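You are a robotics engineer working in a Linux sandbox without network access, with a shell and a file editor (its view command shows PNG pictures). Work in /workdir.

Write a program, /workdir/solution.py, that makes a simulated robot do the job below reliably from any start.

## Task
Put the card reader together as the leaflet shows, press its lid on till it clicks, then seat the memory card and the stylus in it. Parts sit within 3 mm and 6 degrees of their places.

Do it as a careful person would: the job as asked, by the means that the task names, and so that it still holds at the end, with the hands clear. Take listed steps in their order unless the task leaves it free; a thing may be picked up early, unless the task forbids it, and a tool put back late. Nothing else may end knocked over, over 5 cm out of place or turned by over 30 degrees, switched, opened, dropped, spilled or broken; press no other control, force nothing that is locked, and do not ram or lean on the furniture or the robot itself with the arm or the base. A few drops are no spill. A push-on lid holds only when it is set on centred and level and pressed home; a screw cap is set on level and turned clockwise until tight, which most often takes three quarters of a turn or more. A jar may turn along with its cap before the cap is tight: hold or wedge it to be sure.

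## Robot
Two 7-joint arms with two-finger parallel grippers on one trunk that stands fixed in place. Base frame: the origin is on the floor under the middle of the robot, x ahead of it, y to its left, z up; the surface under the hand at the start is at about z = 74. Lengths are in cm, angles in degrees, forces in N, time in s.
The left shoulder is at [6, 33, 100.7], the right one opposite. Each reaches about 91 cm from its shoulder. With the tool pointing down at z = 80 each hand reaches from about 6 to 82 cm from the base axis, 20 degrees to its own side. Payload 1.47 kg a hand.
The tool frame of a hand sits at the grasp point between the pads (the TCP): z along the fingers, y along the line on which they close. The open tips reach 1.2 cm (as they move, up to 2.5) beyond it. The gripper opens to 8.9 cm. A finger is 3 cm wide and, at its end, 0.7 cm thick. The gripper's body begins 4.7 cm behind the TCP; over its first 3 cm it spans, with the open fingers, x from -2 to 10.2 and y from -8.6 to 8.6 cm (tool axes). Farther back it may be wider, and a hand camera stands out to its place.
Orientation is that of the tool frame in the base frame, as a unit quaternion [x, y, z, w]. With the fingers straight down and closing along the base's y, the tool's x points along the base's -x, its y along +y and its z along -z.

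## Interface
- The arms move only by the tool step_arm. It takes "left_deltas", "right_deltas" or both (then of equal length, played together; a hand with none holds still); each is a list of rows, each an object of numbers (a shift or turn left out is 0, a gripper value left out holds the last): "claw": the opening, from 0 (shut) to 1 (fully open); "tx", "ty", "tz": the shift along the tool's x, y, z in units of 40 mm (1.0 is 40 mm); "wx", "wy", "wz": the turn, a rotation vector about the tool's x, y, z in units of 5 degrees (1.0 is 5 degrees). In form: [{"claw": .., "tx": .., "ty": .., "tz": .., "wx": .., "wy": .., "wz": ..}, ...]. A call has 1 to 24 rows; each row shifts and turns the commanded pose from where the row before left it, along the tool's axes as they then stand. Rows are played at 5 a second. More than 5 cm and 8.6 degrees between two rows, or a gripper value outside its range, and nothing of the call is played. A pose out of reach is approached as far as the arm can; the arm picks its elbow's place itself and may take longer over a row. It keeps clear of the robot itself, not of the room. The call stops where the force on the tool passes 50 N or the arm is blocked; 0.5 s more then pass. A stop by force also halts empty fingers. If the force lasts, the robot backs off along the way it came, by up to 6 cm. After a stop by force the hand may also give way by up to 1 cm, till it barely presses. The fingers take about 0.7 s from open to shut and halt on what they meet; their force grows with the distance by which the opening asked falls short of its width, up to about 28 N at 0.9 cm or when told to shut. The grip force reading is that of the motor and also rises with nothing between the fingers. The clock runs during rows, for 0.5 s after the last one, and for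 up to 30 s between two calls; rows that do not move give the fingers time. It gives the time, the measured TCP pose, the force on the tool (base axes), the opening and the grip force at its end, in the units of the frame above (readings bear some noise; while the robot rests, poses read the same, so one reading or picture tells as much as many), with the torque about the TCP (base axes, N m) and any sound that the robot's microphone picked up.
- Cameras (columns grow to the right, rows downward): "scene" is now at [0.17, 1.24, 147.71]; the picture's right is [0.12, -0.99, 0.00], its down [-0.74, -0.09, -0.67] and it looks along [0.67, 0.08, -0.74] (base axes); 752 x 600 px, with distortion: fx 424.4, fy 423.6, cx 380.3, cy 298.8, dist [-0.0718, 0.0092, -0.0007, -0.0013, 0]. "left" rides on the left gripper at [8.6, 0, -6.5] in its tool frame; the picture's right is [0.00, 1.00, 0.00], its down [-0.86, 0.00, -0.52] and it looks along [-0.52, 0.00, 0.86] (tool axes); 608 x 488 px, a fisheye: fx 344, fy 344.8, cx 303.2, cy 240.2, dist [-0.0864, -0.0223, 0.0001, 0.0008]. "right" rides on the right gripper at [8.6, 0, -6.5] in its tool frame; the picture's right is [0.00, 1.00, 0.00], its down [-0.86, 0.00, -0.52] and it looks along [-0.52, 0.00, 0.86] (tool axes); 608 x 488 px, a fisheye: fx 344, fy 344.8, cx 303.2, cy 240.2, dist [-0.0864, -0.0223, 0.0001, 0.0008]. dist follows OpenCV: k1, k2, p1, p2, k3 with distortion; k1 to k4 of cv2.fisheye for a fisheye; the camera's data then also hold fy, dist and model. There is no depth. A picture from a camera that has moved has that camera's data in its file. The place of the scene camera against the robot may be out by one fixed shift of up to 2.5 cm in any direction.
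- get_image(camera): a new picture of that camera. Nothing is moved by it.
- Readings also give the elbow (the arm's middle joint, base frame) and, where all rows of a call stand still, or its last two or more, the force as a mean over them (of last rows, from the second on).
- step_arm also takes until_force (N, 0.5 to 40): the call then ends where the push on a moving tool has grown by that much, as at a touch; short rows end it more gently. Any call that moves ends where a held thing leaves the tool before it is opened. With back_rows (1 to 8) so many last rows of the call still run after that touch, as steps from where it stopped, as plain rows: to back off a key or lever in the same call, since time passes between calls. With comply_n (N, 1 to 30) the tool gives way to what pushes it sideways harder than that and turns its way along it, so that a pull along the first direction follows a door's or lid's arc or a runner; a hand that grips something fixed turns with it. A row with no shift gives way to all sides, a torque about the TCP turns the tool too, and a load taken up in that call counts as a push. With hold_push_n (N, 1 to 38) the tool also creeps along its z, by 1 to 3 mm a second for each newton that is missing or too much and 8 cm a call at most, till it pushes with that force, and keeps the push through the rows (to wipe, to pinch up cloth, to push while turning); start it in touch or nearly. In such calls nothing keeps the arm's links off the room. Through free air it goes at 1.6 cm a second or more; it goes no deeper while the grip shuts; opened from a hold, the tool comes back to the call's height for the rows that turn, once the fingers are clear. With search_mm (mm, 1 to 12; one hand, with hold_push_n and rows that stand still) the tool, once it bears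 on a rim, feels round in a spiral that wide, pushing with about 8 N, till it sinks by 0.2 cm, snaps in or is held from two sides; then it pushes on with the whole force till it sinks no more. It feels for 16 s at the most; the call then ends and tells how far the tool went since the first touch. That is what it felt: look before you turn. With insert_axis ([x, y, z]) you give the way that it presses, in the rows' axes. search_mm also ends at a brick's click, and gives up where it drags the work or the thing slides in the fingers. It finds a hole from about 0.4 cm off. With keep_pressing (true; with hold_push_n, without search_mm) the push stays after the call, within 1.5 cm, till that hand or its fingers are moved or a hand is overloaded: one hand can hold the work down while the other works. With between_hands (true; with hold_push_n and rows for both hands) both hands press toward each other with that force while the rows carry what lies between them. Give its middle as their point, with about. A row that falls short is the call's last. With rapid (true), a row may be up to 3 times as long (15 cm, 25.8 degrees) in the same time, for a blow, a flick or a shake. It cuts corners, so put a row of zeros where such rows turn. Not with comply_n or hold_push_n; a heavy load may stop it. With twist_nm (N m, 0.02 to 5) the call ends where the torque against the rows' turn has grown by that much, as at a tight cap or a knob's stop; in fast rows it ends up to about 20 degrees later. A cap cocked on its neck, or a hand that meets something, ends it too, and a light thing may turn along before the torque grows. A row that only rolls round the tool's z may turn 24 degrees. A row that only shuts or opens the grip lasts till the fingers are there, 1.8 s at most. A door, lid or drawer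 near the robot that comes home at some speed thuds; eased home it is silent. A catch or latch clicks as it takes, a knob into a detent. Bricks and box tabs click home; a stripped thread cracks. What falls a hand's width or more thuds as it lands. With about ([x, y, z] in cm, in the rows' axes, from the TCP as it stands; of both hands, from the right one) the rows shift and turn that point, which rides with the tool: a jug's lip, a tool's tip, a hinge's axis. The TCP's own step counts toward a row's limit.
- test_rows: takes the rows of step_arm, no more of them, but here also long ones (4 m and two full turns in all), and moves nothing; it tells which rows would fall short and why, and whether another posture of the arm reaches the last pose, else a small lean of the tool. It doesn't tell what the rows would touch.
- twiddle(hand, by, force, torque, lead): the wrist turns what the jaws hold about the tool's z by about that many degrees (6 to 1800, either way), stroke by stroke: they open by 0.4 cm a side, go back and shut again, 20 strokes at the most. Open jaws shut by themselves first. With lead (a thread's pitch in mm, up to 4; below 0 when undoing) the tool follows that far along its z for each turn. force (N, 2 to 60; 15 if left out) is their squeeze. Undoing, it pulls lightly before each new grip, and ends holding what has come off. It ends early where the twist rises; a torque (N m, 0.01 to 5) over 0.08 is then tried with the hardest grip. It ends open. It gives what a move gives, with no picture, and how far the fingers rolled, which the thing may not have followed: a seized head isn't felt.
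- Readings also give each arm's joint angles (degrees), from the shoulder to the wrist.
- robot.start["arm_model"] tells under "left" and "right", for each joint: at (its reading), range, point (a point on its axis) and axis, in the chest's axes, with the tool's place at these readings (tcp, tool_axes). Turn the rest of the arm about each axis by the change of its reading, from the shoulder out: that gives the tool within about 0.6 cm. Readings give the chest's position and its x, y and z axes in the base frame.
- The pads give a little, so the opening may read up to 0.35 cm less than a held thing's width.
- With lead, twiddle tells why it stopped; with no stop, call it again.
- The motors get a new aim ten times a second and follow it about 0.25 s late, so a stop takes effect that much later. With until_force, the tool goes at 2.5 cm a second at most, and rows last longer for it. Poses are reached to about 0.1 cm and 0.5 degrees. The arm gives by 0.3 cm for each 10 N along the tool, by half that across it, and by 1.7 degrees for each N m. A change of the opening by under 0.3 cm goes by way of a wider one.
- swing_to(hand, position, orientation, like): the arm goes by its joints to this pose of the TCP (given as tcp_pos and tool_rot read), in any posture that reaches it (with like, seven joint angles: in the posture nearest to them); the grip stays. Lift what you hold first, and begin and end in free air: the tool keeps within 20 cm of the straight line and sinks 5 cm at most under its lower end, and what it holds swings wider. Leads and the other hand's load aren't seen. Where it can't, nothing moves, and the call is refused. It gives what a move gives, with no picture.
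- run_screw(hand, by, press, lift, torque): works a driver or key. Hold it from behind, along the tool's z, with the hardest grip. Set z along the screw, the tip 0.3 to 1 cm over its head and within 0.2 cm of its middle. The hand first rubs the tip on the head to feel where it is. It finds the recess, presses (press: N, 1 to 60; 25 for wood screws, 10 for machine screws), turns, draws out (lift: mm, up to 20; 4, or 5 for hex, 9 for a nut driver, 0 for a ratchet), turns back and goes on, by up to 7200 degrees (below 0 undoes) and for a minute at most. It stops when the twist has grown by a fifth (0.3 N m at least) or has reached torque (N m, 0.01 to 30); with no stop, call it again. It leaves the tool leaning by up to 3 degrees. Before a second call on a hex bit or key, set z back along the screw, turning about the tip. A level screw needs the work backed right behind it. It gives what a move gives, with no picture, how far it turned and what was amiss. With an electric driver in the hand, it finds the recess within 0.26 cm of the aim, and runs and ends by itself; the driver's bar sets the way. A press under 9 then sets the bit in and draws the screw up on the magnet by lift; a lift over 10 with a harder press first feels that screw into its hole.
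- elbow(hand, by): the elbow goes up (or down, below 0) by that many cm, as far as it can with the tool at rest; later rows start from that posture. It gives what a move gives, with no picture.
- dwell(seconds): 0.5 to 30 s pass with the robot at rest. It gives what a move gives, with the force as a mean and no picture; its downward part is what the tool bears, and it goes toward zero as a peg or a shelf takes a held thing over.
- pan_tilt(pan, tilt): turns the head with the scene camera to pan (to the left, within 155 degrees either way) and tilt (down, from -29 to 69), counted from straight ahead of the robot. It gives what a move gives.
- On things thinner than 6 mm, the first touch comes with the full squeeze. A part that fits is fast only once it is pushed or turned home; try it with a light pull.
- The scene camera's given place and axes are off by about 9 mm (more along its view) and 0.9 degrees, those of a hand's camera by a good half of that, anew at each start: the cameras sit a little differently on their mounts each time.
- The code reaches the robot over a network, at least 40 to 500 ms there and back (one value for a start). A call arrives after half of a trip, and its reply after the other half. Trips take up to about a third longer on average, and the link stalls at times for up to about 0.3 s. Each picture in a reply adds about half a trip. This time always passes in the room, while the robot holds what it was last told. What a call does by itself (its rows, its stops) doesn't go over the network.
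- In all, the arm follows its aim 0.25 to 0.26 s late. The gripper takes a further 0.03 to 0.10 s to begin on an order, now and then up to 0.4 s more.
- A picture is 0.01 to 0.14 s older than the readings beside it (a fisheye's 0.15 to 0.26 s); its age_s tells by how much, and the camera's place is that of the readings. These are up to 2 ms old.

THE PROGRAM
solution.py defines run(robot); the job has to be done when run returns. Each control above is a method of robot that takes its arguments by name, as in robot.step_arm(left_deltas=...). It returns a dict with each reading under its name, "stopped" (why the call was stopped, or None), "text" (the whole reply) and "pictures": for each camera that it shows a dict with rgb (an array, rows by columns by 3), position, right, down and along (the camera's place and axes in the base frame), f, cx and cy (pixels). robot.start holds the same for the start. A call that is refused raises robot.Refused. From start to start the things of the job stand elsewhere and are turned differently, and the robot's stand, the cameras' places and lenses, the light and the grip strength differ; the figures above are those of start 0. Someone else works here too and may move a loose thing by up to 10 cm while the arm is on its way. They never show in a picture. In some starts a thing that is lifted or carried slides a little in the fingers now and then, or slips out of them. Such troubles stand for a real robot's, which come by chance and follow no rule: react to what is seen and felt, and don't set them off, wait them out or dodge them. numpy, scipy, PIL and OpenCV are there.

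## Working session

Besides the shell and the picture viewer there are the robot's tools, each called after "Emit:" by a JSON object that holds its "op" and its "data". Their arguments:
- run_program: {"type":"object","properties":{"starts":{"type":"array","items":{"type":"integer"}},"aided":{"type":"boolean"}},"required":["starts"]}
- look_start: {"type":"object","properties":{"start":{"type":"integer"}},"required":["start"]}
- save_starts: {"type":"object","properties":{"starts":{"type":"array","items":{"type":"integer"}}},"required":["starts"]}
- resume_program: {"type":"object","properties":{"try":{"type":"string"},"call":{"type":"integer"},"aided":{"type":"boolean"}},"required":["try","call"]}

Start 0 reads:
time_s: 0.0
left_tcp_pos: [46.89, 22.91, 101.93]
left_tool_rot: [0.0, 1.0, 0.0, 0.0]
left_wrist_force: [0.7, 0.5, -0.7]
left_ft_torque: [0.0, -0.01, 0.01]
left_grip_width: 8.89
left_finger_force: 0.0
left_joint angles: [76.4, -20.5, -54.7, 119.4, -17.3, 73.5, -151.4]
left_elbow: [8.34, 41.22, 129.33]
right_tcp_pos: [44.48, -12.77, 102.64]
right_tool_rot: [0.0, 1.0, 0.0, 0.0]
right_wrist_force: [0.2, 0.1, 0.5]
right_ft_torque: [0.0, 0.01, -0.02]
right_grip_width: 8.88
right_finger_force: 0.0
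right_joint angles: [47.1, -8.9, -18.0, 116.3, -2.9, 72.2, -149.9]
right_elbow: [7.52, -33.78, 130.43]
chest position: [-0.02, 0.01, 100.69]
chest axes: [[1.0, 0.0004, 0.0], [-0.0004, 1.0, 0.0], [0.0, 0.0, 1.0]]
head pan, tilt: [6.8, 47.8]
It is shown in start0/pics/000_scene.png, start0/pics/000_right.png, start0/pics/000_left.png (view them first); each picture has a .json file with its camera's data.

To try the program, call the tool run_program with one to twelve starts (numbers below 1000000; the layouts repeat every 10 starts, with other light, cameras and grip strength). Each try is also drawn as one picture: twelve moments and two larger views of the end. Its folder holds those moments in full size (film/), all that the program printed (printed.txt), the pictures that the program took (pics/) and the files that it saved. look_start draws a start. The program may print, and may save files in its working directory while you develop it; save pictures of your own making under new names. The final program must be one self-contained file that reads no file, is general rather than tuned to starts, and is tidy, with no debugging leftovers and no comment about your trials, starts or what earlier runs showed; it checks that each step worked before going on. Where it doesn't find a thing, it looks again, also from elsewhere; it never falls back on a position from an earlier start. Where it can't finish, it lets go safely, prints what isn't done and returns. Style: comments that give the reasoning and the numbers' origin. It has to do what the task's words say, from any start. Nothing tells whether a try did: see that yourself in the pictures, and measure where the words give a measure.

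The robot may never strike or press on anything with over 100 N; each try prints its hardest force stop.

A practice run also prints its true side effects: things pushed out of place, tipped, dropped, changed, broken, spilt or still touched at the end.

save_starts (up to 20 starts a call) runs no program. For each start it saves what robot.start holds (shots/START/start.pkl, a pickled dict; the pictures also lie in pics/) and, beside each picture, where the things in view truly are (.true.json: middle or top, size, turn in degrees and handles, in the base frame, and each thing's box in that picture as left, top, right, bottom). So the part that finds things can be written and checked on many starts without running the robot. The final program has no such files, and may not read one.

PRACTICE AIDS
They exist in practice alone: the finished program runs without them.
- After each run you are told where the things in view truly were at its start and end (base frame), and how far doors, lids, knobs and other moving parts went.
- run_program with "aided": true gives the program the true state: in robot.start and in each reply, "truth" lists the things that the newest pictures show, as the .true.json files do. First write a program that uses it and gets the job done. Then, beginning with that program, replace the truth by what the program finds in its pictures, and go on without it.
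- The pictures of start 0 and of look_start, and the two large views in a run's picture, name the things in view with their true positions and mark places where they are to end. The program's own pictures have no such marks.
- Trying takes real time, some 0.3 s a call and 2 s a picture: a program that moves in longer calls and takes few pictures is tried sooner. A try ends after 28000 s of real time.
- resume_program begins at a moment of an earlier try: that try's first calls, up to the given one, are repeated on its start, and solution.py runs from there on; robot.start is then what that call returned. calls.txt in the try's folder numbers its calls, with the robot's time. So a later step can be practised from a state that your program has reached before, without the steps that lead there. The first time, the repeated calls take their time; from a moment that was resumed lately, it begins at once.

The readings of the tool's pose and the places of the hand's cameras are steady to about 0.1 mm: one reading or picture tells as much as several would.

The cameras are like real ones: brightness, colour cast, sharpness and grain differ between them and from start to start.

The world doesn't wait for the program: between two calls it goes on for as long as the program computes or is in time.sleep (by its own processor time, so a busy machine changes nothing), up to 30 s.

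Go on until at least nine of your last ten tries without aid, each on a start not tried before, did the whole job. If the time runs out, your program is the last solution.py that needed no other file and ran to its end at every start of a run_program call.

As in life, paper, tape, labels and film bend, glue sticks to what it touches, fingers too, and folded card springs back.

```bash
cd /workdir; ls -laR . | head -50; cat start0/pics/*.json; nproc; free -g; python3 -V; pip list 2>/dev/null
```

```text
.:
total 16
drwxr-xr-x  4 agent agent 4096 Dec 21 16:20 .
drwxr-xr-x 22 root  root  4096 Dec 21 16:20 ..
drwxr-xr-x  2 agent agent 4096 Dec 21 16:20 pics
drwxr-xr-x  3 agent agent 4096 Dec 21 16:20 start0

./pics:
total 8
drwxr-xr-x 2 agent agent 4096 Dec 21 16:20 .
drwxr-xr-x 4 agent agent 4096 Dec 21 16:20 ..

./start0:
total 12
drwxr-xr-x 3 agent agent 4096 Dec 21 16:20 .
drwxr-xr-x 4 agent agent 4096 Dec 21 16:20 ..
drwxr-xr-x 2 agent agent 4096 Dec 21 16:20 pics

./start0/pics:
total 1200
drwxr-xr-x 2 agent agent   4096 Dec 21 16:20 .
drwxr-xr-x 3 agent agent   4096 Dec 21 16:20 ..
-rw-r--r-- 1 agent agent    270 Jan  1  1970 000_left.json
-rw-r--r-- 1 agent agent 349971 Jan  1  1970 000_left.png
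-rw-r--r-- 1 agent agent    270 Jan  1  1970 000_right.json
-rw-r--r-- 1 agent agent 341574 Jan  1  1970 000_right.png
-rw-r--r-- 1 agent agent    273 Jan  1  1970 000_scene.json
-rw-r--r-- 1 agent agent 511091 Jan  1  1970 000_scene.png
{"position": [38.34, 22.92, 108.36], "right": [-0.0011, 1.0, 0.0011], "down": [0.8561, 0.0005, 0.5168], "along": [0.5168, 0.0015, -0.8561], "f": 344.0, "cx": 303.2, "cy": 240.2, "fy": 344.8, "dist": [-0.0864, -0.0223, 0.0001, 0.0008], "model": "fisheye", "age_s": 0.187}{"position": [35.89, -12.75, 109.17], "right": [-0.0015, 1.0, 0.0012], "down": [0.8562, 0.0006, 0.5165], "along": [0.5165, 0.0018, -0.8562], "f": 344.0, "cx": 303.2, "cy": 240.2, "fy": 344.8, "dist": [-0.0864, -0.0223, 0.0001, 0.0008], "model": "fisheye", "age_s": 0.18}{"position": [0.17, 1.24, 147.71], "right": [0.1185, -0.993, 0.0], "down": [-0.7355, -0.0878, -0.6718], "along": [0.6671, 0.0796, -0.7407], "f": 424.4, "cx": 380.3, "cy": 298.8, "fy": 423.6, "dist": [-0.0718, 0.0092, -0.0007, -0.0013, 0], "model": "radial", "age_s": 0.098}2
               total        used        free      shared  buff/cache   available
Mem:               3           0           3           0           0           3
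Swap:              0           0           0
Python 3.13.15
```

View /workdir/start0/pics/000_scene.png

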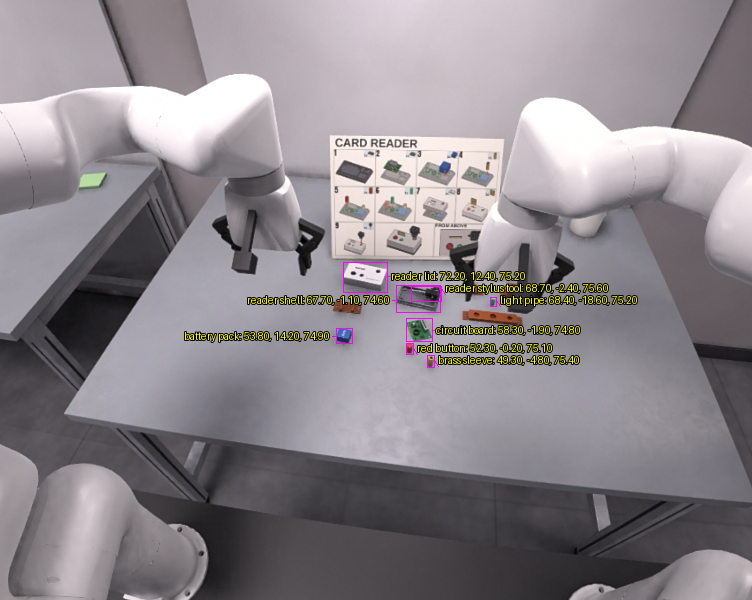

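View /workdir/start0/pics/000_right.png

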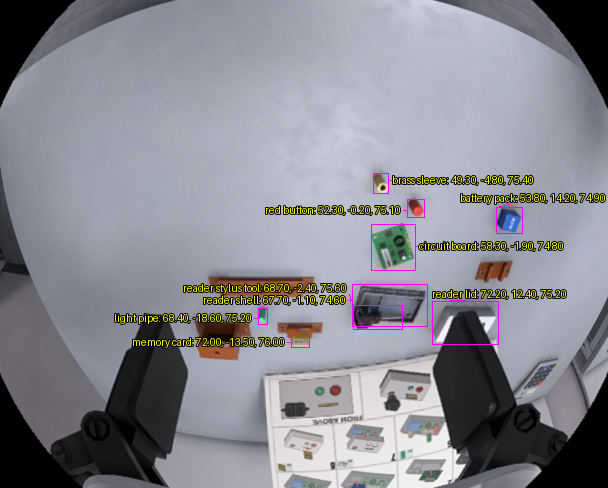

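View /workdir/start0/pics/000_left.png

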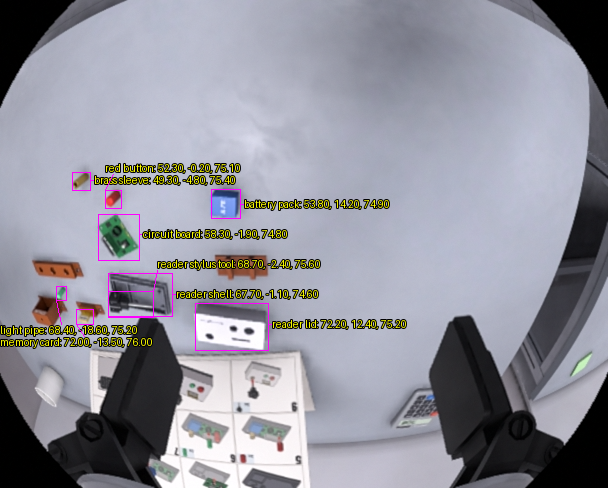

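Emit:
{"op": "save_starts", "data": {"starts": [0,1,2,3,4,5,6,7,8,9,10,11,12,13,14,15,16,17,18,19]}}

```text
shots/0: start.pkl, pics/000_scene.true.json, pics/000_right.true.json, pics/000_left.true.json
shots/1: start.pkl, pics/000_scene.true.json, pics/000_right.true.json, pics/000_left.true.json
shots/2: start.pkl, pics/000_scene.true.json, pics/000_right.true.json, pics/000_left.true.json
shots/3: start.pkl, pics/000_scene.true.json, pics/000_right.true.json, pics/000_left.true.json
shots/4: start.pkl, pics/000_scene.true.json, pics/000_right.true.json, pics/000_left.true.json
shots/5: start.pkl, pics/000_scene.true.json, pics/000_right.true.json, pics/000_left.true.json
shots/6: start.pkl, pics/000_scene.true.json, pics/000_right.true.json, pics/000_left.true.json
shots/7: start.pkl, pics/000_scene.true.json, pics/000_right.true.json, pics/000_left.true.json
shots/8: start.pkl, pics/000_scene.true.json, pics/000_right.true.json, pics/000_left.true.json
shots/9: start.pkl, pics/000_scene.true.json, pics/000_right.true.json, pics/000_left.true.json
shots/10: start.pkl, pics/000_scene.true.json, pics/000_right.true.json, pics/000_left.true.json
shots/11: start.pkl, pics/000_scene.true.json, pics/000_right.true.json, pics/000_left.true.json
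shots/12: start.pkl, pics/000_scene.true.json, pics/000_right.true.json, pics/000_left.true.json
shots/13: start.pkl, pics/000_scene.true.json, pics/000_right.true.json, pics/000_left.true.json
shots/14: start.pkl, pics/000_scene.true.json, pics/000_right.true.json, pics/000_left.true.json
shots/15: start.pkl, pics/000_scene.true.json, pics/000_right.true.json, pics/000_left.true.json
shots/16: start.pkl, pics/000_scene.true.json, pics/000_right.true.json, pics/000_left.true.json
shots/17: start.pkl, pics/000_scene.true.json, pics/000_right.true.json, pics/000_left.true.json
shots/18: start.pkl, pics/000_scene.true.json, pics/000_right.true.json, pics/000_left.true.json
shots/19: start.pkl, pics/000_scene.true.json, pics/000_right.true.json, pics/000_left.true.json
```

```bash
cd /workdir; ls -R shots | head -40; cat shots/0/pics/*.true.json; python3 -c "
import pickle
d=pickle.load(open('shots/0/start.pkl','rb'))
for k,v in d.items():
    if k!='pictures': print(k,v)
for k,v in d['pictures'].items(): print(k,{a:b for a,b in v.items() if a!='rgb'})
import cv2,scipy,numpy;print(cv2.__version__,scipy.__version__,numpy.__version__)
"
```

```text
shots:
0
1
10
11
12
13
14
15
16
17
18
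19
2
3
4
5
6
7
8
9

shots/0:
pics
start.pkl

shots/0/pics:
000_left.json
000_left.png
000_left.true.json
000_right.json
000_right.png
000_right.true.json
000_scene.json
000_scene.png
000_scene.true.json

shots/1:
pics
start.pkl
{"time_s": 0.0, "things": [{"name": "reader shell", "centre": [67.7, -1.1, 74.6], "size": [9.6, 5.6, 1.3], "yaw": -98.0, "tilt": 0, "foot_top_z": [74.0, 75.3], "box": [108, 273, 172, 316]}, {"name": "circuit board", "centre": [58.3, -1.9, 74.8], "size": [5.5, 4.3, 1.6], "yaw": -156.0, "tilt": 0, "foot_top_z": [74.0, 75.6], "box": [98, 214, 139, 260]}, {"name": "battery pack", "centre": [53.8, 14.2, 74.9], "size": [2.4, 2.8, 1.8], "yaw": -7.0, "tilt": 0, "foot_top_z": [74.0, 75.8], "box": [211, 189, 240, 218]}, {"name": "brass sleeve", "centre": [49.3, -4.8, 75.4], "size": [1.1, 1.1, 2.8], "yaw": -64.0, "tilt": 0, "foot_top_z": [74.0, 76.8], "box": [72, 172, 90, 190]}, {"name": "red button", "centre": [52.3, -0.2, 75.1], "size": [1.3, 1.3, 2.2], "yaw": 164.0, "tilt": 0, "foot_top_z": [74.0, 76.2], "box": [105, 190, 121, 208]}, {"name": "light pipe", "centre": [68.4, -18.6, 75.2], "size": [1.0, 1.0, 2.4], "yaw": -106.0, "tilt": 0, "foot_top_z": [74.0, 76.4], "box": [56, 286, 66, 300]}, {"name": "memory card", "centre": [72.0, -13.5, 76.0], "size": [2.4, 0.2, 3.2], "yaw": -90.0, "tilt": 0, "foot_top_z": [74.4, 77.6], "box": [76, 309, 93, 324]}, {"name": "reader stylus tool", "centre": [68.7, -2.4, 75.6], "size": [3.9, 2.1, 6.9], "yaw": -13.0, "tilt": 79, "foot_top_z": [73.9, 77.4], "box": [108, 291, 153, 317]}, {"name": "reader lid", "centre": [72.2, 12.4, 75.2], "size": [9.6, 5.6, 2.4], "yaw": -98.0, "tilt": 0, "foot_top_z": [74.0, 76.4], "box": [195, 303, 268, 350]}]}{"time_s": 0.0, "things": [{"name": "reader shell", "centre": [67.7, -1.1, 74.6],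 "size": [9.6, 5.6, 1.3], "yaw": -98.0, "tilt": 0, "foot_top_z": [74.0, 75.3], "box": [352, 284, 427, 326]}, {"name": "circuit board", "centre": [58.3, -1.9, 74.8], "size": [5.5, 4.3, 1.6], "yaw": -156.0, "tilt": 0, "foot_top_z": [74.0, 75.6], "box": [371, 224, 415, 270]}, {"name": "battery pack", "centre": [53.8, 14.2, 74.9], "size": [2.4, 2.8, 1.8], "yaw": -7.0, "tilt": 0, "foot_top_z": [74.0, 75.8], "box": [496, 207, 522, 233]}, {"name": "brass sleeve", "centre": [49.3, -4.8, 75.4], "size": [1.1, 1.1, 2.8], "yaw": -64.0, "tilt": 0, "foot_top_z": [74.0, 76.8], "box": [373, 173, 388, 193]}, {"name": "red button", "centre": [52.3, -0.2, 75.1], "size": [1.3, 1.3, 2.2], "yaw": 164.0, "tilt": 0, "foot_top_z": [74.0, 76.2], "box": [407, 199, 424, 217]}, {"name": "light pipe", "centre": [68.4, -18.6, 75.2], "size": [1.0, 1.0, 2.4], "yaw": -106.0, "tilt": 0, "foot_top_z": [74.0, 76.4], "box": [258, 308, 267, 324]}, {"name": "memory card", "centre": [72.0, -13.5, 76.0], "size": [2.4, 0.2, 3.2], "yaw": -90.0, "tilt": 0, "foot_top_z": [74.4, 77.6], "box": [291, 333, 309, 347]}, {"name": "reader stylus tool", "centre": [68.7, -2.4, 75.6], "size": [3.9, 2.1, 6.9], "yaw": -13.0, "tilt": 79, "foot_top_z": [73.9, 77.4], "box": [353, 305, 402, 329]}, {"name": "reader lid", "centre": [72.2, 12.4, 75.2], "size": [9.6, 5.6, 2.4], "yaw": -98.0, "tilt": 0, "foot_top_z": [74.0, 76.4], "box": [432, 301, 498, 344]}]}{"time_s": 0.0, "things": [{"name": "reader shell", "centre": [67.7, -1.1, 74.6], "size": [9.6, 5.6, 1.3], "yaw": -98.0, "tilt": 0, "foot_top_z": [74.0, 75.3], "box": [396, 285, 440, 312]}, {"name": "circuit board", "centre": [58.3, -1.9, 74.8], "size": [5.5, 4.3, 1.6], "yaw": -156.0, "tilt": 0, "foot_top_z": [74.0, 75.6], "box": [406, 318, 432, 341]}, {"name": "battery pack", "centre":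 [53.8, 14.2, 74.9], "size": [2.4, 2.8, 1.8], "yaw": -7.0, "tilt": 0, "foot_top_z": [74.0, 75.8], "box": [336, 328, 352, 343]}, {"name": "brass sleeve", "centre": [49.3, -4.8, 75.4], "size": [1.1, 1.1, 2.8], "yaw": -64.0, "tilt": 0, "foot_top_z": [74.0, 76.8], "box": [427, 355, 434, 367]}, {"name": "red button", "centre": [52.3, -0.2, 75.1], "size": [1.3, 1.3, 2.2], "yaw": 164.0, "tilt": 0, "foot_top_z": [74.0, 76.2], "box": [406, 343, 413, 354]}, {"name": "light pipe", "centre": [68.4, -18.6, 75.2], "size": [1.0, 1.0, 2.4], "yaw": -106.0, "tilt": 0, "foot_top_z": [74.0, 76.4], "box": [490, 297, 496, 306]}, {"name": "memory card", "centre": [72.0, -13.5, 76.0], "size": [2.4, 0.2, 3.2], "yaw": -90.0, "tilt": 0, "foot_top_z": [74.4, 77.6]}, {"name": "reader stylus tool", "centre": [68.7, -2.4, 75.6], "size": [3.9, 2.1, 6.9], "yaw": -13.0, "tilt": 79, "foot_top_z": [73.9, 77.4], "box": [411, 286, 441, 301]}, {"name": "reader lid", "centre": [72.2, 12.4, 75.2], "size": [9.6, 5.6, 2.4], "yaw": -98.0, "tilt": 0, "foot_top_z": [74.0, 76.4], "box": [343, 262, 387, 292]}]}stopped None
text time_s: 0.0
left_tcp_pos: [46.89, 22.91, 101.93]
left_tool_rot: [0.0, 1.0, 0.0, 0.0]
left_wrist_force: [0.7, 0.5, -0.7]
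left_ft_torque: [0.0, -0.01, 0.01]
left_grip_width: 8.89
left_finger_force: 0.0
left_joint angles: [76.4, -20.5, -54.7, 119.4, -17.3, 73.5, -151.4]
left_elbow: [8.34, 41.22, 129.33]
right_tcp_pos: [44.48, -12.77, 102.64]
right_tool_rot: [0.0, 1.0, 0.0, 0.0]
right_wrist_force: [0.2, 0.1, 0.5]
right_ft_torque: [0.0, 0.01, -0.02]
right_grip_width: 8.88
right_finger_force: 0.0
right_joint angles: [47.1, -8.9, -18.0, 116.3, -2.9, 72.2, -149.9]
right_elbow: [7.52, -33.78, 130.43]
chest position: [-0.02, 0.01, 100.69]
chest axes: [[1.0, 0.0004, 0.0], [-0.0004, 1.0, 0.0], [0.0, 0.0, 1.0]]
head pan, tilt: [6.8, 47.8]
time_s 0.0
left_tcp_pos [46.89, 22.91, 101.93]
left_tool_rot [0.0, 1.0, 0.0, 0.0]
left_wrist_force [0.7, 0.5, -0.7]
left_ft_torque [0.0, -0.01, 0.01]
left_grip_width 8.89
left_finger_force 0.0
left_joint angles [76.4, -20.5, -54.7, 119.4, -17.3, 73.5, -151.4]
left_elbow [8.34, 41.22, 129.33]
right_tcp_pos [44.48, -12.77, 102.64]
right_tool_rot [0.0, 1.0, 0.0, 0.0]
right_wrist_force [0.2, 0.1, 0.5]
right_ft_torque [0.0, 0.01, -0.02]
right_grip_width 8.88
right_finger_force 0.0
right_joint angles [47.1, -8.9, -18.0, 116.3, -2.9, 72.2, -149.9]
right_elbow [7.52, -33.78, 130.43]
chest position [-0.02, 0.01, 100.69]
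chest axes [[1.0, 0.0004, 0.0], [-0.0004, 1.0, 0.0], [0.0, 0.0, 1.0]]
head pan, tilt [6.8, 47.8]
arm_model {'left': {'at': [76.44, -20.45, -54.71, 119.35, -17.3, 73.53, -151.43], 'range': [[-175.0, 175.0], [-116.0, 118.0], [-175.0, 175.0], [-3.0, 181.0], [-175.0, 175.0], [-95.0, 178.0], [-175.0, 175.0]], 'point': [[6.0, 33.0, 0.0], [6.0, 33.0, 0.0], [3.6, 42.95, 27.45], [8.43, 41.19, 28.51], [40.23, 26.52, 25.9], [40.23, 26.52, 25.9], [46.91, 22.89, 16.21]], 'axis': [[0.0, 0.0, -1.0], [0.9721, 0.2345, 0.0], [0.0819, -0.3397, -0.937], [0.3822, 0.8789, -0.2852], [-0.8424, 0.4583, 0.2833], [0.4779, 0.8784, 0.0], [-0.0002, 0.0001, 1.0]], 'slides': [False, False, False, False, False, False, False], 'tcp': [46.91, 22.89, 1.23], 'tool_axes': [[-1.0, -0.0004, -0.0002], [-0.0004, 1.0, -0.0001], [0.0002, -0.0001, -1.0]]}, 'right': {'at': [47.06, -8.91, -18.02, 116.31, -2.88, 72.2, -149.9], 'range': [[-175.0, 175.0], [-116.0, 118.0], [-175.0, 175.0], [-3.0, 181.0], [-175.0, 175.0], [-95.0, 178.0], [-175.0, 175.0]], 'point': [[6.0, -33.0, 0.0], [6.0, -33.0, 0.0], [2.91, -36.32, 28.95], [7.46, -33.82, 29.72], [37.9, -16.6, 26.62], [37.9, -16.6, 26.62], [44.48, -12.79, 16.92]], 'axis': [[0.0, 0.0, 1.0], [-0.732, 0.6813, 0.0], [-0.1056, -0.1134, 0.9879], [-0.488, 0.8715, 0.0479], [0.8235, 0.4779, -0.3057], [-0.5019, 0.8649, 0.0], [-0.0001, 0.0, -1.0]], 'slides': [False, False, False, False, False, False, False], 'tcp': [44.48, -12.79, 1.94], 'tool_axes': [[-1.0, -0.0005, 0.0001], [-0.0005, 1.0, 0.0], [-0.0001, 0.0, -1.0]]}}
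scene {'position': array([  0.17,   1.24, 147.71]), 'right': array([ 0.1185, -0.993 ,  0.    ]), 'down': array([-0.7355, -0.0878, -0.6718]), 'along': array([ 0.6671,  0.0796, -0.7407]), 'f': 424.4, 'cx': 380.3, 'cy': 298.8, 'fy': 423.6, 'dist': array([-0.0718,  0.0092, -0.0007, -0.0013,  0.    ]), 'model': 'radial', 'age_s': 0.098}
right {'position': array([ 35.89, -12.75, 109.17]), 'right': array([-0.0015,  1.    ,  0.0012]), 'down': array([8.562e-01, 6.000e-04, 5.165e-01]), 'along': array([ 0.5165,  0.0018, -0.8562]), 'f': 344.0, 'cx': 303.2, 'cy': 240.2, 'fy': 344.8, 'dist': array([-0.0864, -0.0223,  0.0001,  0.0008]), 'model': 'fisheye', 'age_s': 0.18}
left {'position': array([ 38.34,  22.92, 108.36]), 'right': array([-0.0011,  1.    ,  0.0011]), 'down': array([8.561e-01, 5.000e-04, 5.168e-01]), 'along': array([ 0.5168,  0.0015, -0.8561]), 'f': 344.0, 'cx': 303.2, 'cy': 240.2, 'fy': 344.8, 'dist': array([-0.0864, -0.0223,  0.0001,  0.0008]), 'model': 'fisheye', 'age_s': 0.187}
4.12.0 1.16.1 2.3.5
```

```bash
cd /workdir; mkdir -p v; python3 -c "
import pickle,json,cv2,numpy as np
for s in range(20):
    T={}
    for c in ['scene','left','right']:
        for t in json.load(open(f'shots/{s}/pics/000_{c}.true.json'))['things']: T[t['name']]=t
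    d=pickle.load(open(f'shots/{s}/start.pkl','rb'))
    print(s,d['left_tcp_pos'],d['right_tcp_pos'],d['chest position'],d['head pan, tilt'],d['pictures']['left']['f'],d['pictures']['scene']['position'])
    if s<11:
      for n,t in T.items(): print('    ',n,t['centre'],t['size'],t['yaw'],t['tilt'],t['foot_top_z'],[k for k in t if k not in('name','centre','size','yaw','tilt','foot_top_z','box')])
ims=[]
for s in range(10):
    d=pickle.load(open(f'shots/{s}/start.pkl','rb'))
    im=d['pictures']['scene']['rgb'][90:430,200:620,::-1]
    ims.append(cv2.resize(im,None,fx=1.5,fy=1.5,interpolation=cv2.INTER_CUBIC))
cv2.imwrite('v/a.png',np.vstack([np.hstack(ims[0:3]),np.hstack(ims[3:6])]))
cv2.imwrite('v/b.png',np.vstack([np.hstack(ims[6:8]),np.hstack(ims[8:10])]))
"
```

```text
0 [46.89, 22.91, 101.93] [44.48, -12.77, 102.64] [-0.02, 0.01, 100.69] [6.8, 47.8] 344.0 [  0.17   1.24 147.71]
     reader shell [67.7, -1.1, 74.6] [9.6, 5.6, 1.3] -98.0 0 [74.0, 75.3] []
     circuit board [58.3, -1.9, 74.8] [5.5, 4.3, 1.6] -156.0 0 [74.0, 75.6] []
     battery pack [53.8, 14.2, 74.9] [2.4, 2.8, 1.8] -7.0 0 [74.0, 75.8] []
     brass sleeve [49.3, -4.8, 75.4] [1.1, 1.1, 2.8] -64.0 0 [74.0, 76.8] []
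     red button [52.3, -0.2, 75.1] [1.3, 1.3, 2.2] 164.0 0 [74.0, 76.2] []
     light pipe [68.4, -18.6, 75.2] [1.0, 1.0, 2.4] -106.0 0 [74.0, 76.4] []
     memory card [72.0, -13.5, 76.0] [2.4, 0.2, 3.2] -90.0 0 [74.4, 77.6] []
     reader stylus tool [68.7, -2.4, 75.6] [3.9, 2.1, 6.9] -13.0 79 [73.9, 77.4] []
     reader lid [72.2, 12.4, 75.2] [9.6, 5.6, 2.4] -98.0 0 [74.0, 76.4] []
1 [37.34, 27.33, 108.35] [44.09, -14.08, 101.75] [-0.01, 0.01, 100.7] [5.5, 46.4] 344.0 [  0.38   1.02 147.97]
     reader shell [64.0, 7.6, 74.6] [9.6, 5.6, 1.3] -64.0 0 [74.0, 75.3] []
     circuit board [54.6, 16.2, 74.8] [5.5, 4.3, 1.6] 1.0 0 [74.0, 75.6] []
     battery pack [43.7, 9.7, 74.9] [2.4, 2.8, 1.8] -60.0 0 [74.0, 75.8] []
     brass sleeve [53.3, -8.4, 75.4] [1.1, 1.1, 2.8] 59.0 0 [74.0, 76.8] []
     red button [58.0, -3.2, 75.1] [1.3, 1.3, 2.2] 32.0 0 [74.0, 76.2] []
     light pipe [58.1, -11.6, 75.2] [1.0, 1.0, 2.4] 44.0 0 [74.0, 76.4] []
     memory card [72.0, -3.5, 76.0] [2.4, 0.2, 3.2] -90.0 0 [74.4, 77.6] []
     reader stylus tool [65.6, 4.8, 76.2] [3.9, 2.1, 6.9] -54.0 90 [75.2, 77.3] []
     reader lid [73.9, 42.8, 75.2] [9.6, 5.6, 2.4] -3.0 0 [74.0, 76.4] []
2 [42.23, 18.92, 100.7] [59.37, -27.99, 98.26] [-0.01, -0.0, 100.69] [9.1, 56.2] 344.0 [ -1.13   1.45 146.27]
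     reader shell [69.6, 9.3, 74.6] [9.6, 5.6, 1.3] -122.0 0 [74.0, 75.3] []
     circuit board [78.3, 29.5, 74.8] [5.5, 4.3, 1.6] 130.0 0 [74.0, 75.6] []
     battery pack [60.6, 19.9, 74.9] [2.4, 2.8, 1.8] 30.0 0 [74.0, 75.8] []
     brass sleeve [78.5, 1.0, 75.4] [1.1, 1.1, 2.8] -132.0 0 [74.0, 76.8] []
     red button [59.5, -17.0, 75.1] [1.3, 1.3, 2.2] -2.0 0 [74.0, 76.2] []
     light pipe [63.9, -18.0, 75.2] [1.0, 1.0, 2.4] -172.0 0 [74.0, 76.4] []
     memory card [77.0, -8.5, 76.0] [2.4, 0.2, 3.2] -90.0 0 [74.4, 77.6] []
     reader stylus tool [70.3, 7.5, 75.7] [3.9, 2.1, 6.9] -140.0 90 [74.0, 77.4] []
     reader lid [60.9, -2.8, 75.2] [9.6, 5.6, 2.4] 171.0 0 [74.0, 76.4] []
3 [37.04, 12.71, 107.79] [42.15, -19.09, 103.81] [0.0, -0.0, 100.73] [2.2, 50.3] 344.0 [-1.1000e-01  3.8000e-01  1.4727e+02]
     reader shell [48.8, -14.1, 74.6] [9.6, 5.6, 1.3] 12.0 0 [74.0, 75.3] []
     circuit board [59.1, 26.1, 75.4] [5.5, 4.3, 1.6] 32.0 16 [74.0, 76.7] []
     battery pack [60.0, 14.1, 74.9] [2.4, 2.8, 1.8] -91.0 0 [74.0, 75.8] []
     brass sleeve [59.3, 18.9, 75.4] [1.1, 1.1, 2.8] 140.0 0 [74.0, 76.8] []
     red button [42.9, 5.6, 75.1] [1.3, 1.3, 2.2] 164.0 0 [74.0, 76.2] []
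     light pipe [56.5, -1.5, 75.2] [1.0, 1.0, 2.4] 48.0 0 [74.0, 76.4] []
     memory card [67.0, 1.5, 76.0] [2.4, 0.2, 3.2] -90.0 0 [74.4, 77.6] []
     reader stylus tool [67.1, -5.4, 77.4] [3.9, 2.1, 6.9] -13.0 0 [74.0, 80.9] []
     reader lid [58.6, 6.5, 75.2] [9.6, 5.6, 2.4] 174.0 0 [74.0, 76.4] []
4 [37.57, 11.07, 106.89] [43.05, -17.03, 104.51] [-0.02, 0.0, 100.69] [-0.8, 49.7] 344.0 [-3.0000e-02 -1.4000e-01  1.4737e+02]
     reader shell [66.1, 1.3, 74.6] [9.6, 5.6, 1.3] -96.0 0 [74.0, 75.3] []
     circuit board [70.9, 2.2, 75.5] [5.5, 4.3, 1.6] -60.0 13 [74.0, 77.0] []
     battery pack [64.7, 22.2, 74.9] [2.4, 2.8, 1.8] 90.0 0 [74.0, 75.8] []
     brass sleeve [74.4, 9.9, 75.4] [1.1, 1.1, 2.8] -158.0 0 [74.0, 76.8] []
     red button [67.9, -28.2, 75.1] [1.3, 1.3, 2.2] 169.0 0 [74.0, 76.2] []
     light pipe [76.7, 3.8, 75.2] [1.0, 1.0, 2.4] 111.0 0 [74.0, 76.4] []
     memory card [72.0, -13.5, 76.0] [2.4, 0.2, 3.2] -90.0 0 [74.4, 77.6] []
     reader stylus tool [62.8, 1.8, 75.4] [3.9, 2.1, 6.9] -137.0 95 [74.0, 76.7] []
     reader lid [52.9, 10.8, 75.2] [9.6, 5.6, 2.4] -141.0 0 [74.0, 76.4] []
5 [44.49, 12.69, 102.02] [41.75, -26.44, 101.49] [-0.0, -0.0, 100.69] [-13.2, 40.2] 344.0 [  0.87  -2.6  149.16]
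     reader shell [64.7, -14.4, 74.6] [9.6, 5.6, 1.3] -86.0 0 [74.0, 75.3] []
     circuit board [73.7, -11.8, 74.8] [5.5, 4.3, 1.6] -93.0 0 [74.0, 75.6] []
     battery pack [55.5, 20.1, 74.9] [2.4, 2.8, 1.8] -46.0 0 [74.0, 75.8] []
     brass sleeve [74.1, -24.6, 75.4] [1.1, 1.1, 2.8] -142.0 0 [74.0, 76.8] []
     red button [49.3, -16.6, 75.1] [1.3, 1.3, 2.2] 54.0 0 [74.0, 76.2] []
     light pipe [71.3, -4.5, 75.2] [1.0, 1.0, 2.4] -160.0 0 [74.0, 76.4] []
     memory card [72.0, -23.5, 76.0] [2.4, 0.2, 3.2] -90.0 0 [74.4, 77.6] []
     reader stylus tool [63.7, -18.6, 75.5] [3.9, 2.1, 6.9] 146.0 79 [73.8, 77.3] []
     reader lid [69.5, 4.7, 75.2] [9.6, 5.6, 2.4] 106.0 0 [74.0, 76.4] []
6 [43.75, 15.09, 105.08] [40.62, -22.14, 105.99] [-0.01, 0.01, 100.71] [5.8, 52.8] 344.0 [ -0.52   0.98 146.84]
     reader shell [62.9, -3.3, 74.6] [9.6, 5.6, 1.3] 49.0 0 [74.0, 75.3] []
     circuit board [52.0, 18.8, 74.8] [5.5, 4.3, 1.6] -179.0 0 [74.0, 75.6] []
     battery pack [50.4, 10.8, 74.9] [2.4, 2.8, 1.8] 57.0 0 [74.0, 75.8] []
     brass sleeve [55.1, -24.6, 75.4] [1.1, 1.1, 2.8] 76.0 0 [74.0, 76.8] []
     red button [40.6, -25.0, 75.1] [1.3, 1.3, 2.2] 152.0 0 [74.0, 76.2] []
     light pipe [64.1, -15.5, 75.2] [1.0, 1.0, 2.4] -133.0 0 [74.0, 76.4] []
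     memory card [67.0, -18.5, 76.0] [2.4, 0.2, 3.2] -90.0 0 [74.4, 77.6] []
     reader stylus tool [57.9, -17.4, 75.0] [3.9, 2.1, 6.9] -81.0 90 [74.0, 76.1] []
     reader lid [65.1, 31.4, 75.2] [9.6, 5.6, 2.4] 161.0 0 [74.0, 76.4] []
7 [40.91, 21.65, 106.52] [40.62, -22.13, 104.29] [-0.01, -0.01, 100.69] [6.5, 52.8] 344.0 [ -0.55   1.1  146.83]
     reader shell [44.7, -11.9, 74.6] [9.6, 5.6, 1.3] 78.0 0 [74.0, 75.3] []
     circuit board [70.4, 5.5, 74.8] [5.5, 4.3, 1.6] -146.0 0 [74.0, 75.6] []
     battery pack [58.3, 6.6, 74.9] [2.4, 2.8, 1.8] 120.0 0 [74.0, 75.8] []
     brass sleeve [67.4, -4.6, 75.4] [1.1, 1.1, 2.8] 93.0 0 [74.0, 76.8] []
     red button [72.7, 11.3, 75.1] [1.3, 1.3, 2.2] 18.0 0 [74.0, 76.2] []
     light pipe [58.7, -6.4, 75.2] [1.0, 1.0, 2.4] 32.0 0 [74.0, 76.4] []
     memory card [72.0, -13.5, 76.0] [2.4, 0.2, 3.2] -90.0 0 [74.4, 77.6] []
     reader stylus tool [85.6, -24.5, 75.0] [3.9, 2.1, 6.9] 28.0 90 [74.0, 76.1] []
     reader lid [50.9, 16.5, 75.2] [9.6, 5.6, 2.4] -72.0 0 [74.0, 76.4] []
8 [43.27, 16.43, 105.13] [43.49, -15.79, 102.12] [0.01, -0.0, 100.7] [5.4, 50.1] 344.0 [-1.3000e-01  9.5000e-01  1.4731e+02]
     reader shell [49.7, -14.2, 74.6] [9.6, 5.6, 1.3] -75.0 0 [74.0, 75.3] []
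     circuit board [63.6, 11.0, 74.8] [5.5, 4.3, 1.6] -134.0 0 [74.0, 75.6] []
     battery pack [74.7, 23.2, 74.9] [2.4, 2.8, 1.8] 40.0 0 [74.0, 75.8] []
     brass sleeve [64.3, 1.3, 75.4] [1.1, 1.1, 2.8] -179.0 0 [74.0, 76.8] []
     red button [57.7, 5.5, 75.1] [1.3, 1.3, 2.2] 123.0 0 [74.0, 76.2] []
     light pipe [73.8, -12.6, 74.5] [1.0, 1.0, 2.4] -170.0 90 [73.9, 75.1] []
     memory card [72.2, -8.5, 76.0] [2.4, 0.2, 3.2] -90.0 8 [74.4, 77.6] []
     reader stylus tool [66.9, -14.4, 75.0] [3.9, 2.1, 6.9] -166.0 77 [72.4, 77.6] []
     reader lid [50.9, 13.6, 75.2] [9.6, 5.6, 2.4] 60.0 0 [74.0, 76.4] []
9 [40.42, 22.53, 107.61] [43.32, -16.29, 103.86] [-0.0, 0.01, 100.73] [-8.8, 42.9] 344.0 [  0.73  -1.69 148.63]
     reader shell [61.6, 1.5, 74.6] [9.6, 5.6, 1.3] -84.0 0 [74.0, 75.3] []
     circuit board [49.5, 5.6, 74.8] [5.5, 4.3, 1.6] 16.0 0 [74.0, 75.6] []
     battery pack [46.9, 22.1, 74.9] [2.4, 2.8, 1.8] 150.0 0 [74.0, 75.8] []
     brass sleeve [64.2, -13.4, 75.4] [1.1, 1.1, 2.8] 127.0 0 [74.0, 76.8] []
     red button [63.0, -19.9, 75.1] [1.3, 1.3, 2.2] -43.0 0 [74.0, 76.2] []
     light pipe [67.4, 4.2, 75.2] [1.0, 1.0, 2.4] -33.0 0 [74.0, 76.4] []
     memory card [67.0, -8.5, 76.0] [2.4, 0.2, 3.2] -90.0 0 [74.4, 77.6] []
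     reader stylus tool [59.8, 2.3, 76.3] [3.9, 2.1, 6.9] -130.0 102 [73.4, 79.2] []
     reader lid [63.1, 13.3, 75.2] [9.6, 5.6, 2.4] -14.0 0 [74.0, 76.4] []
10 [42.28, 18.82, 104.85] [42.29, -18.78, 103.91] [0.01, 0.01, 100.7] [3.7, 51.4] 344.0 [ -0.3    0.65 147.07]
     reader shell [67.7, -1.1, 74.6] [9.6, 5.6, 1.3] -98.0 0 [74.0, 75.3] []
     circuit board [58.3, -1.9, 74.8] [5.5, 4.3, 1.6] -156.0 0 [74.0, 75.6] []
     battery pack [53.8, 14.2, 74.9] [2.4, 2.8, 1.8] -7.0 0 [74.0, 75.8] []
     brass sleeve [49.3, -4.8, 75.4] [1.1, 1.1, 2.8] -64.0 0 [74.0, 76.8] []
     red button [52.3, -0.2, 75.1] [1.3, 1.3, 2.2] 164.0 0 [74.0, 76.2] []
     light pipe [68.4, -18.6, 75.2] [1.0, 1.0, 2.4] -106.0 0 [74.0, 76.4] []
     memory card [72.0, -13.5, 76.0] [2.4, 0.2, 3.2] -90.0 0 [74.4, 77.6] []
     reader stylus tool [68.7, -2.4, 75.6] [3.9, 2.1, 6.9] -13.0 79 [73.9, 77.4] []
     reader lid [72.2, 12.4, 75.2] [9.6, 5.6, 2.4] -98.0 0 [74.0, 76.4] []
11 [39.58, 23.99, 107.88] [44.14, -13.87, 105.47] [0.0, 0.02, 100.71] [8.2, 52.1] 344.0 [ -0.48   1.4  146.95]
12 [41.41, 20.68, 107.84] [42.44, -18.49, 107.83] [0.0, 0.01, 100.69] [17.3, 52.7] 344.0 [ -0.91   2.89 146.85]
13 [48.73, 21.88, 98.37] [41.27, -20.94, 108.46] [-0.0, -0.01, 100.7] [-4.6, 42.4] 344.0 [  0.89  -0.88 148.74]
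14 [44.33, 13.3, 104.49] [43.33, -16.25, 103.41] [0.0, -0.01, 100.68] [2.6, 49.5] 344.0 [-1.000e-02  4.600e-01  1.474e+02]
15 [46.1, 18.39, 100.31] [43.68, -26.01, 105.55] [-0.01, 0.0, 100.69] [4.1, 42.4] 344.0 [  0.89   0.79 148.73]
16 [43.42, 15.95, 102.18] [41.47, -20.55, 106.56] [-0.02, 0.02, 100.69] [3.2, 53.3] 344.0 [ -0.58   0.53 146.74]
17 [44.25, 13.56, 103.65] [43.95, -14.56, 103.58] [0.01, -0.01, 100.69] [-3.8, 51.2] 344.0 [ -0.26  -0.66 147.11]
18 [42.55, 18.21, 105.39] [41.82, -19.81, 104.85] [-0.0, -0.02, 100.71] [-3.8, 52.5] 344.0 [ -0.46  -0.65 146.88]
19 [45.95, 24.91, 105.52] [43.46, -15.91, 103.41] [-0.01, -0.01, 100.69] [-9.8, 42.6] 344.0 [  0.73  -1.89 148.69]
```

View /workdir/v/a.png

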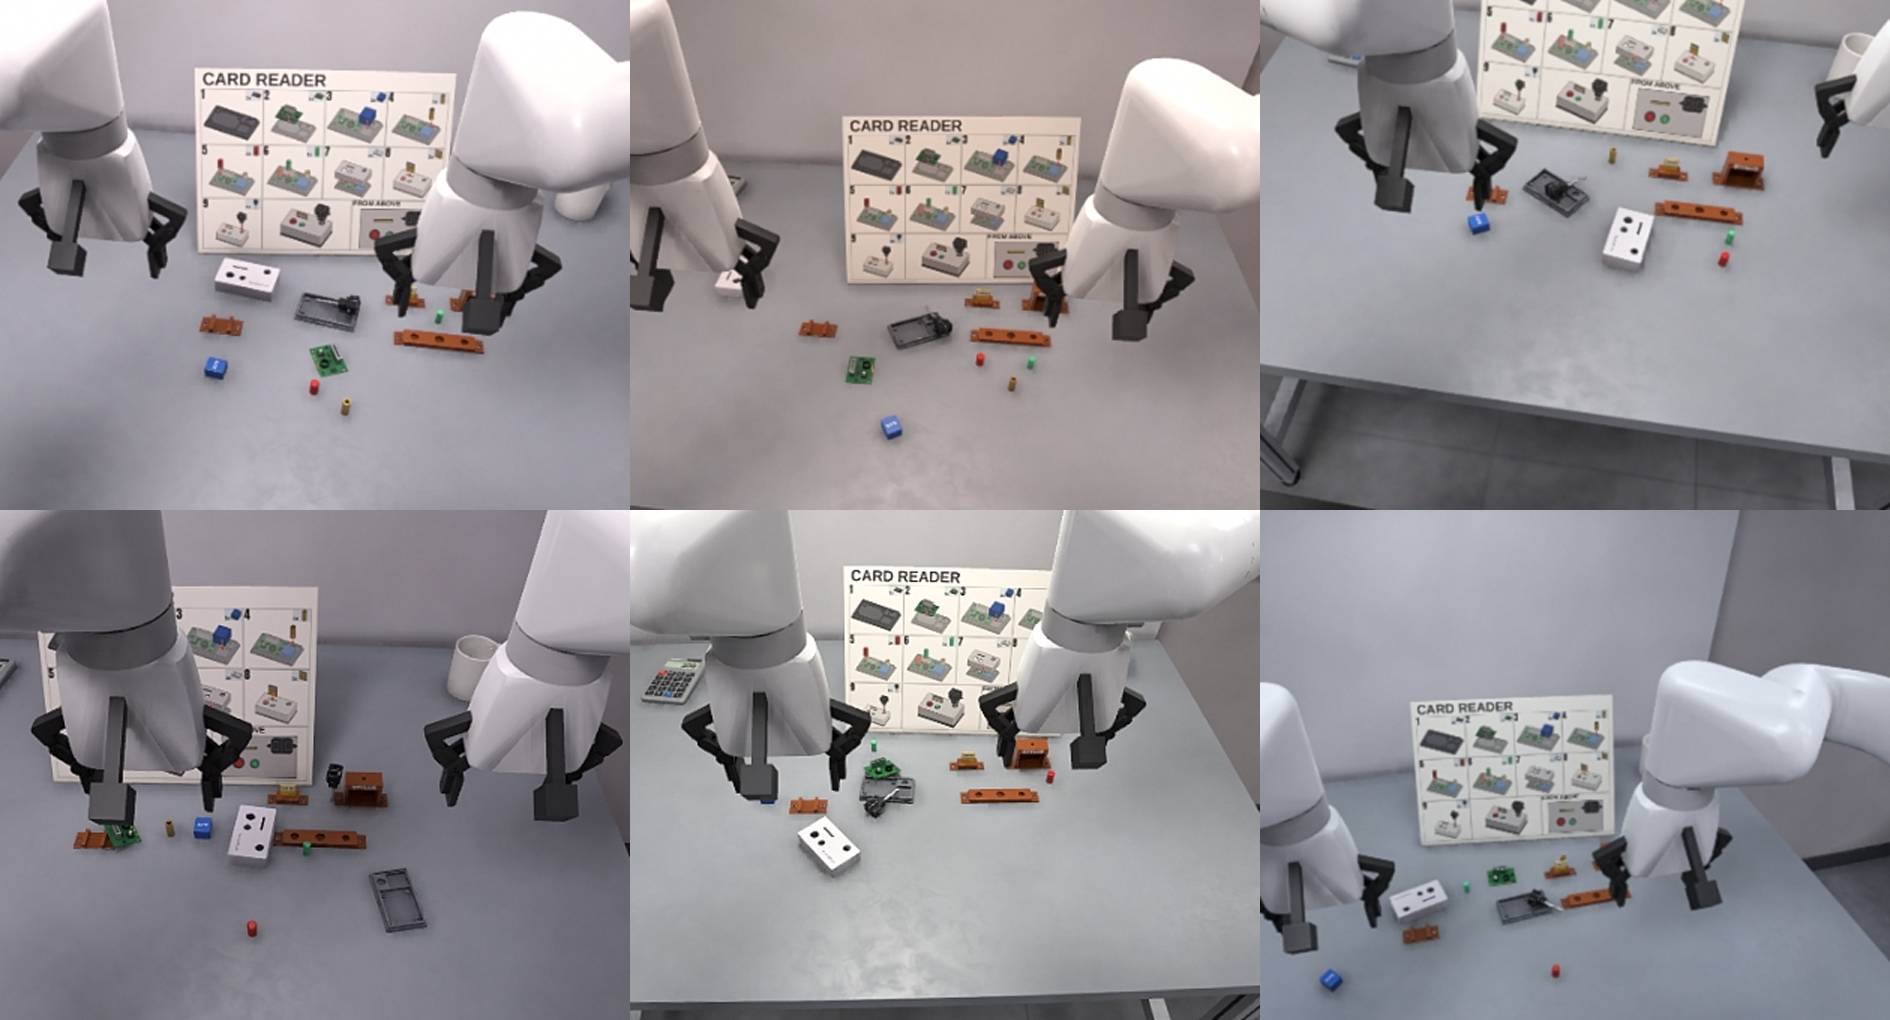

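View /workdir/v/b.png

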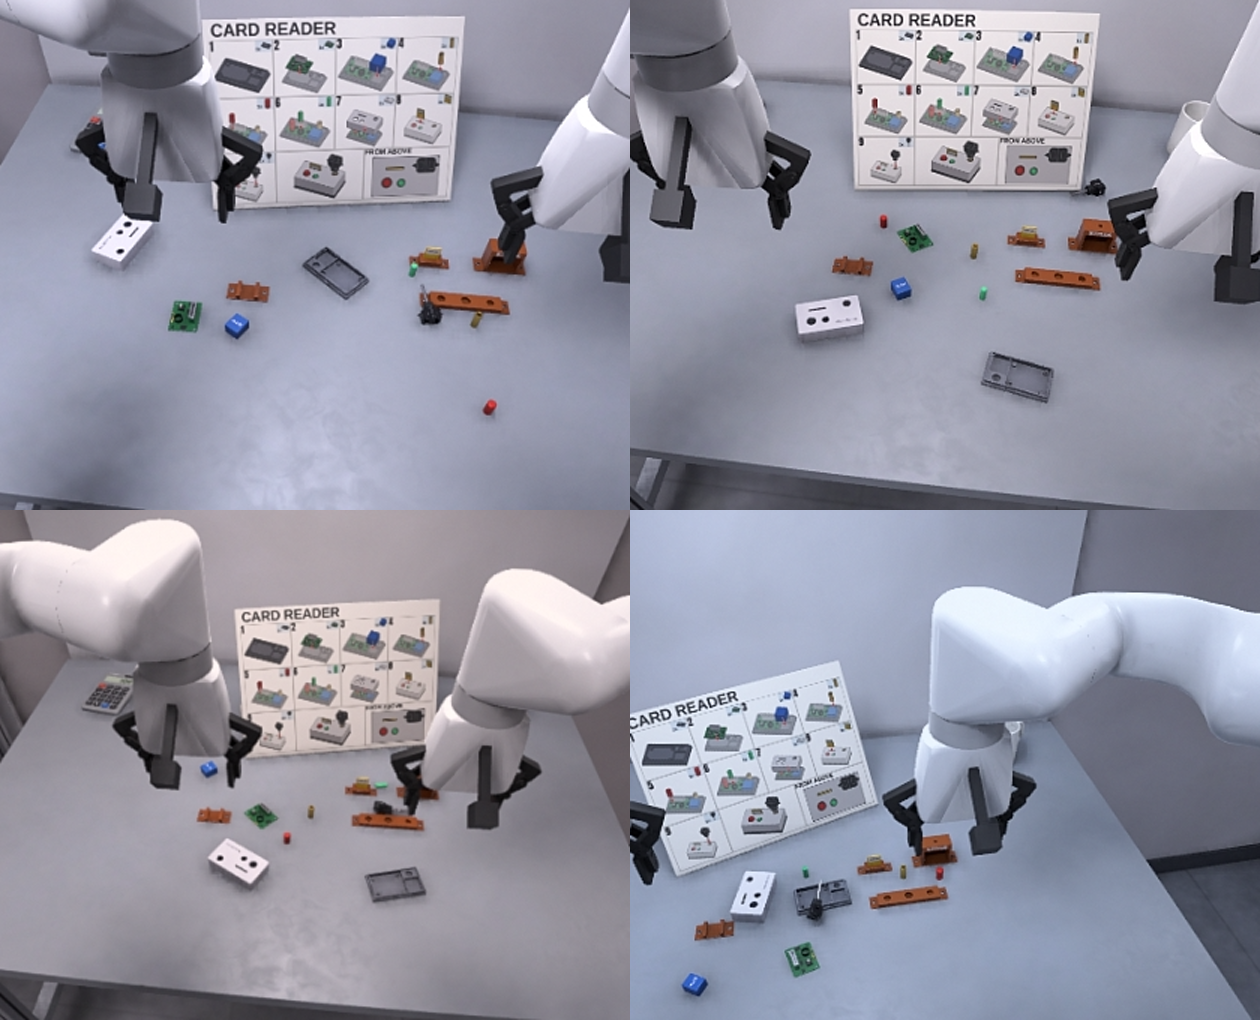

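```bash
cd /workdir; mkdir -p dev; cat > dev/base.py <<'EOF'
import numpy as np, cv2, pickle, json, time
from scipy.spatial.transform import Rotation as Rot
def rz(a): return Rot.from_euler('z',a,degrees=True).as_matrix()
def ry(a): return Rot.from_euler('y',a,degrees=True).as_matrix()
def rx(a): return Rot.from_euler('x',a,degrees=True).as_matrix()
DOWN=np.diag([-1.,1,-1])
def down(yaw=0,pitch=0): return rz(yaw)@ry(-pitch)@DOWN   # pitch>0: fingers point forward
class Arm:
    def __init__(s,robot,side,log):
        s.r=robot;s.side=side;s.log=log
        s.last=robot.start; s.sync()
    def sync(s):
        s.p=np.array(s.last[s.side+'_tcp_pos']);s.R=Rot.from_quat(s.last[s.side+'_tool_rot']).as_matrix()
    def rows(s,p,R,step=4.0,ang=7.5,claw=None,p0=None,R0=None):
        p0=s.p if p0 is None else p0; R0=s.R if R0 is None else R0
        d=np.asarray(p,float)-p0; w=Rot.from_matrix(R0.T@R).as_rotvec()
        n=int(max(1,np.ceil(np.linalg.norm(d)/step),np.ceil(np.degrees(np.linalg.norm(w))/ang)))
        out=[]
        for i in range(n):
            Ri=R0@Rot.from_rotvec(w*i/n).as_matrix()
            t=Ri.T@d/n/4; ww=np.degrees(w)/n/5
            row=dict(tx=t[0],ty=t[1],tz=t[2],wx=ww[0],wy=ww[1],wz=ww[2])
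            row={k:float(v) for k,v in row.items()}
            if claw is not None: row['claw']=claw
            out.append(row)
        return out
    def play(s,rows,**kw):
        for i in range(0,len(rows),24):
            s.last=s.r.step_arm(**{s.side+'_deltas':rows[i:i+24]},**kw)
            if s.last['stopped']: print('stopped',s.last['stopped']);break
        s.sync(); return s.last
    def go(s,p,R=None,step=4.0,ang=7.5,claw=None,**kw):
        R=s.R if R is None else R
        r=s.play(s.rows(p,R,step,ang,claw),**kw)
        print('go',s.side,np.round(p,2),'->',s.p,'angerr',round(np.degrees(Rot.from_matrix(s.R.T@R).magnitude()),2),r[s.side+'_wrist_force'],r['time_s'])
        return r
    def snap(s,name,cam=None):
        r=s.r.get_image(camera=cam or s.side)
        s.log[name]=r
        return r
EOF
cat > dev/e1.py <<'EOF'
def run(robot):
    log={}
    R=Arm(robot,'right',log);L=Arm(robot,'left',log)
    print(robot.start.keys()); print(robot.start.get('truth'))
    r=L.go([45,40,102])
    print(r['text'],r['pictures'].keys())
    R.go([50,0,102],down(0,30))
    r=R.snap('a'); print(r['text'],r['pictures'].keys())
    for i,(y,z) in enumerate([(14,100),(0,100),(14,90),(0,90)]):
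        R.go([70,y,z],down(0,70))
        R.snap('leaf%d'%i)
    R.go([60,0,95],down(0,0))
    for n,p in dict(shell=[67.7,-1.1],board=[58.3,-1.9],lid=[72.2,12.4],bat=[53.8,14.2],cyl=[51,-2],rack=[66,-18],sty=[70,-23]).items():
        R.go([p[0]+3,p[1],82],down(0,-10))
        R.snap(n)
    pickle.dump(log,open('log.pkl','wb'))
EOF
cat dev/base.py dev/e1.py > solution.py
```

```text
(no output)
```

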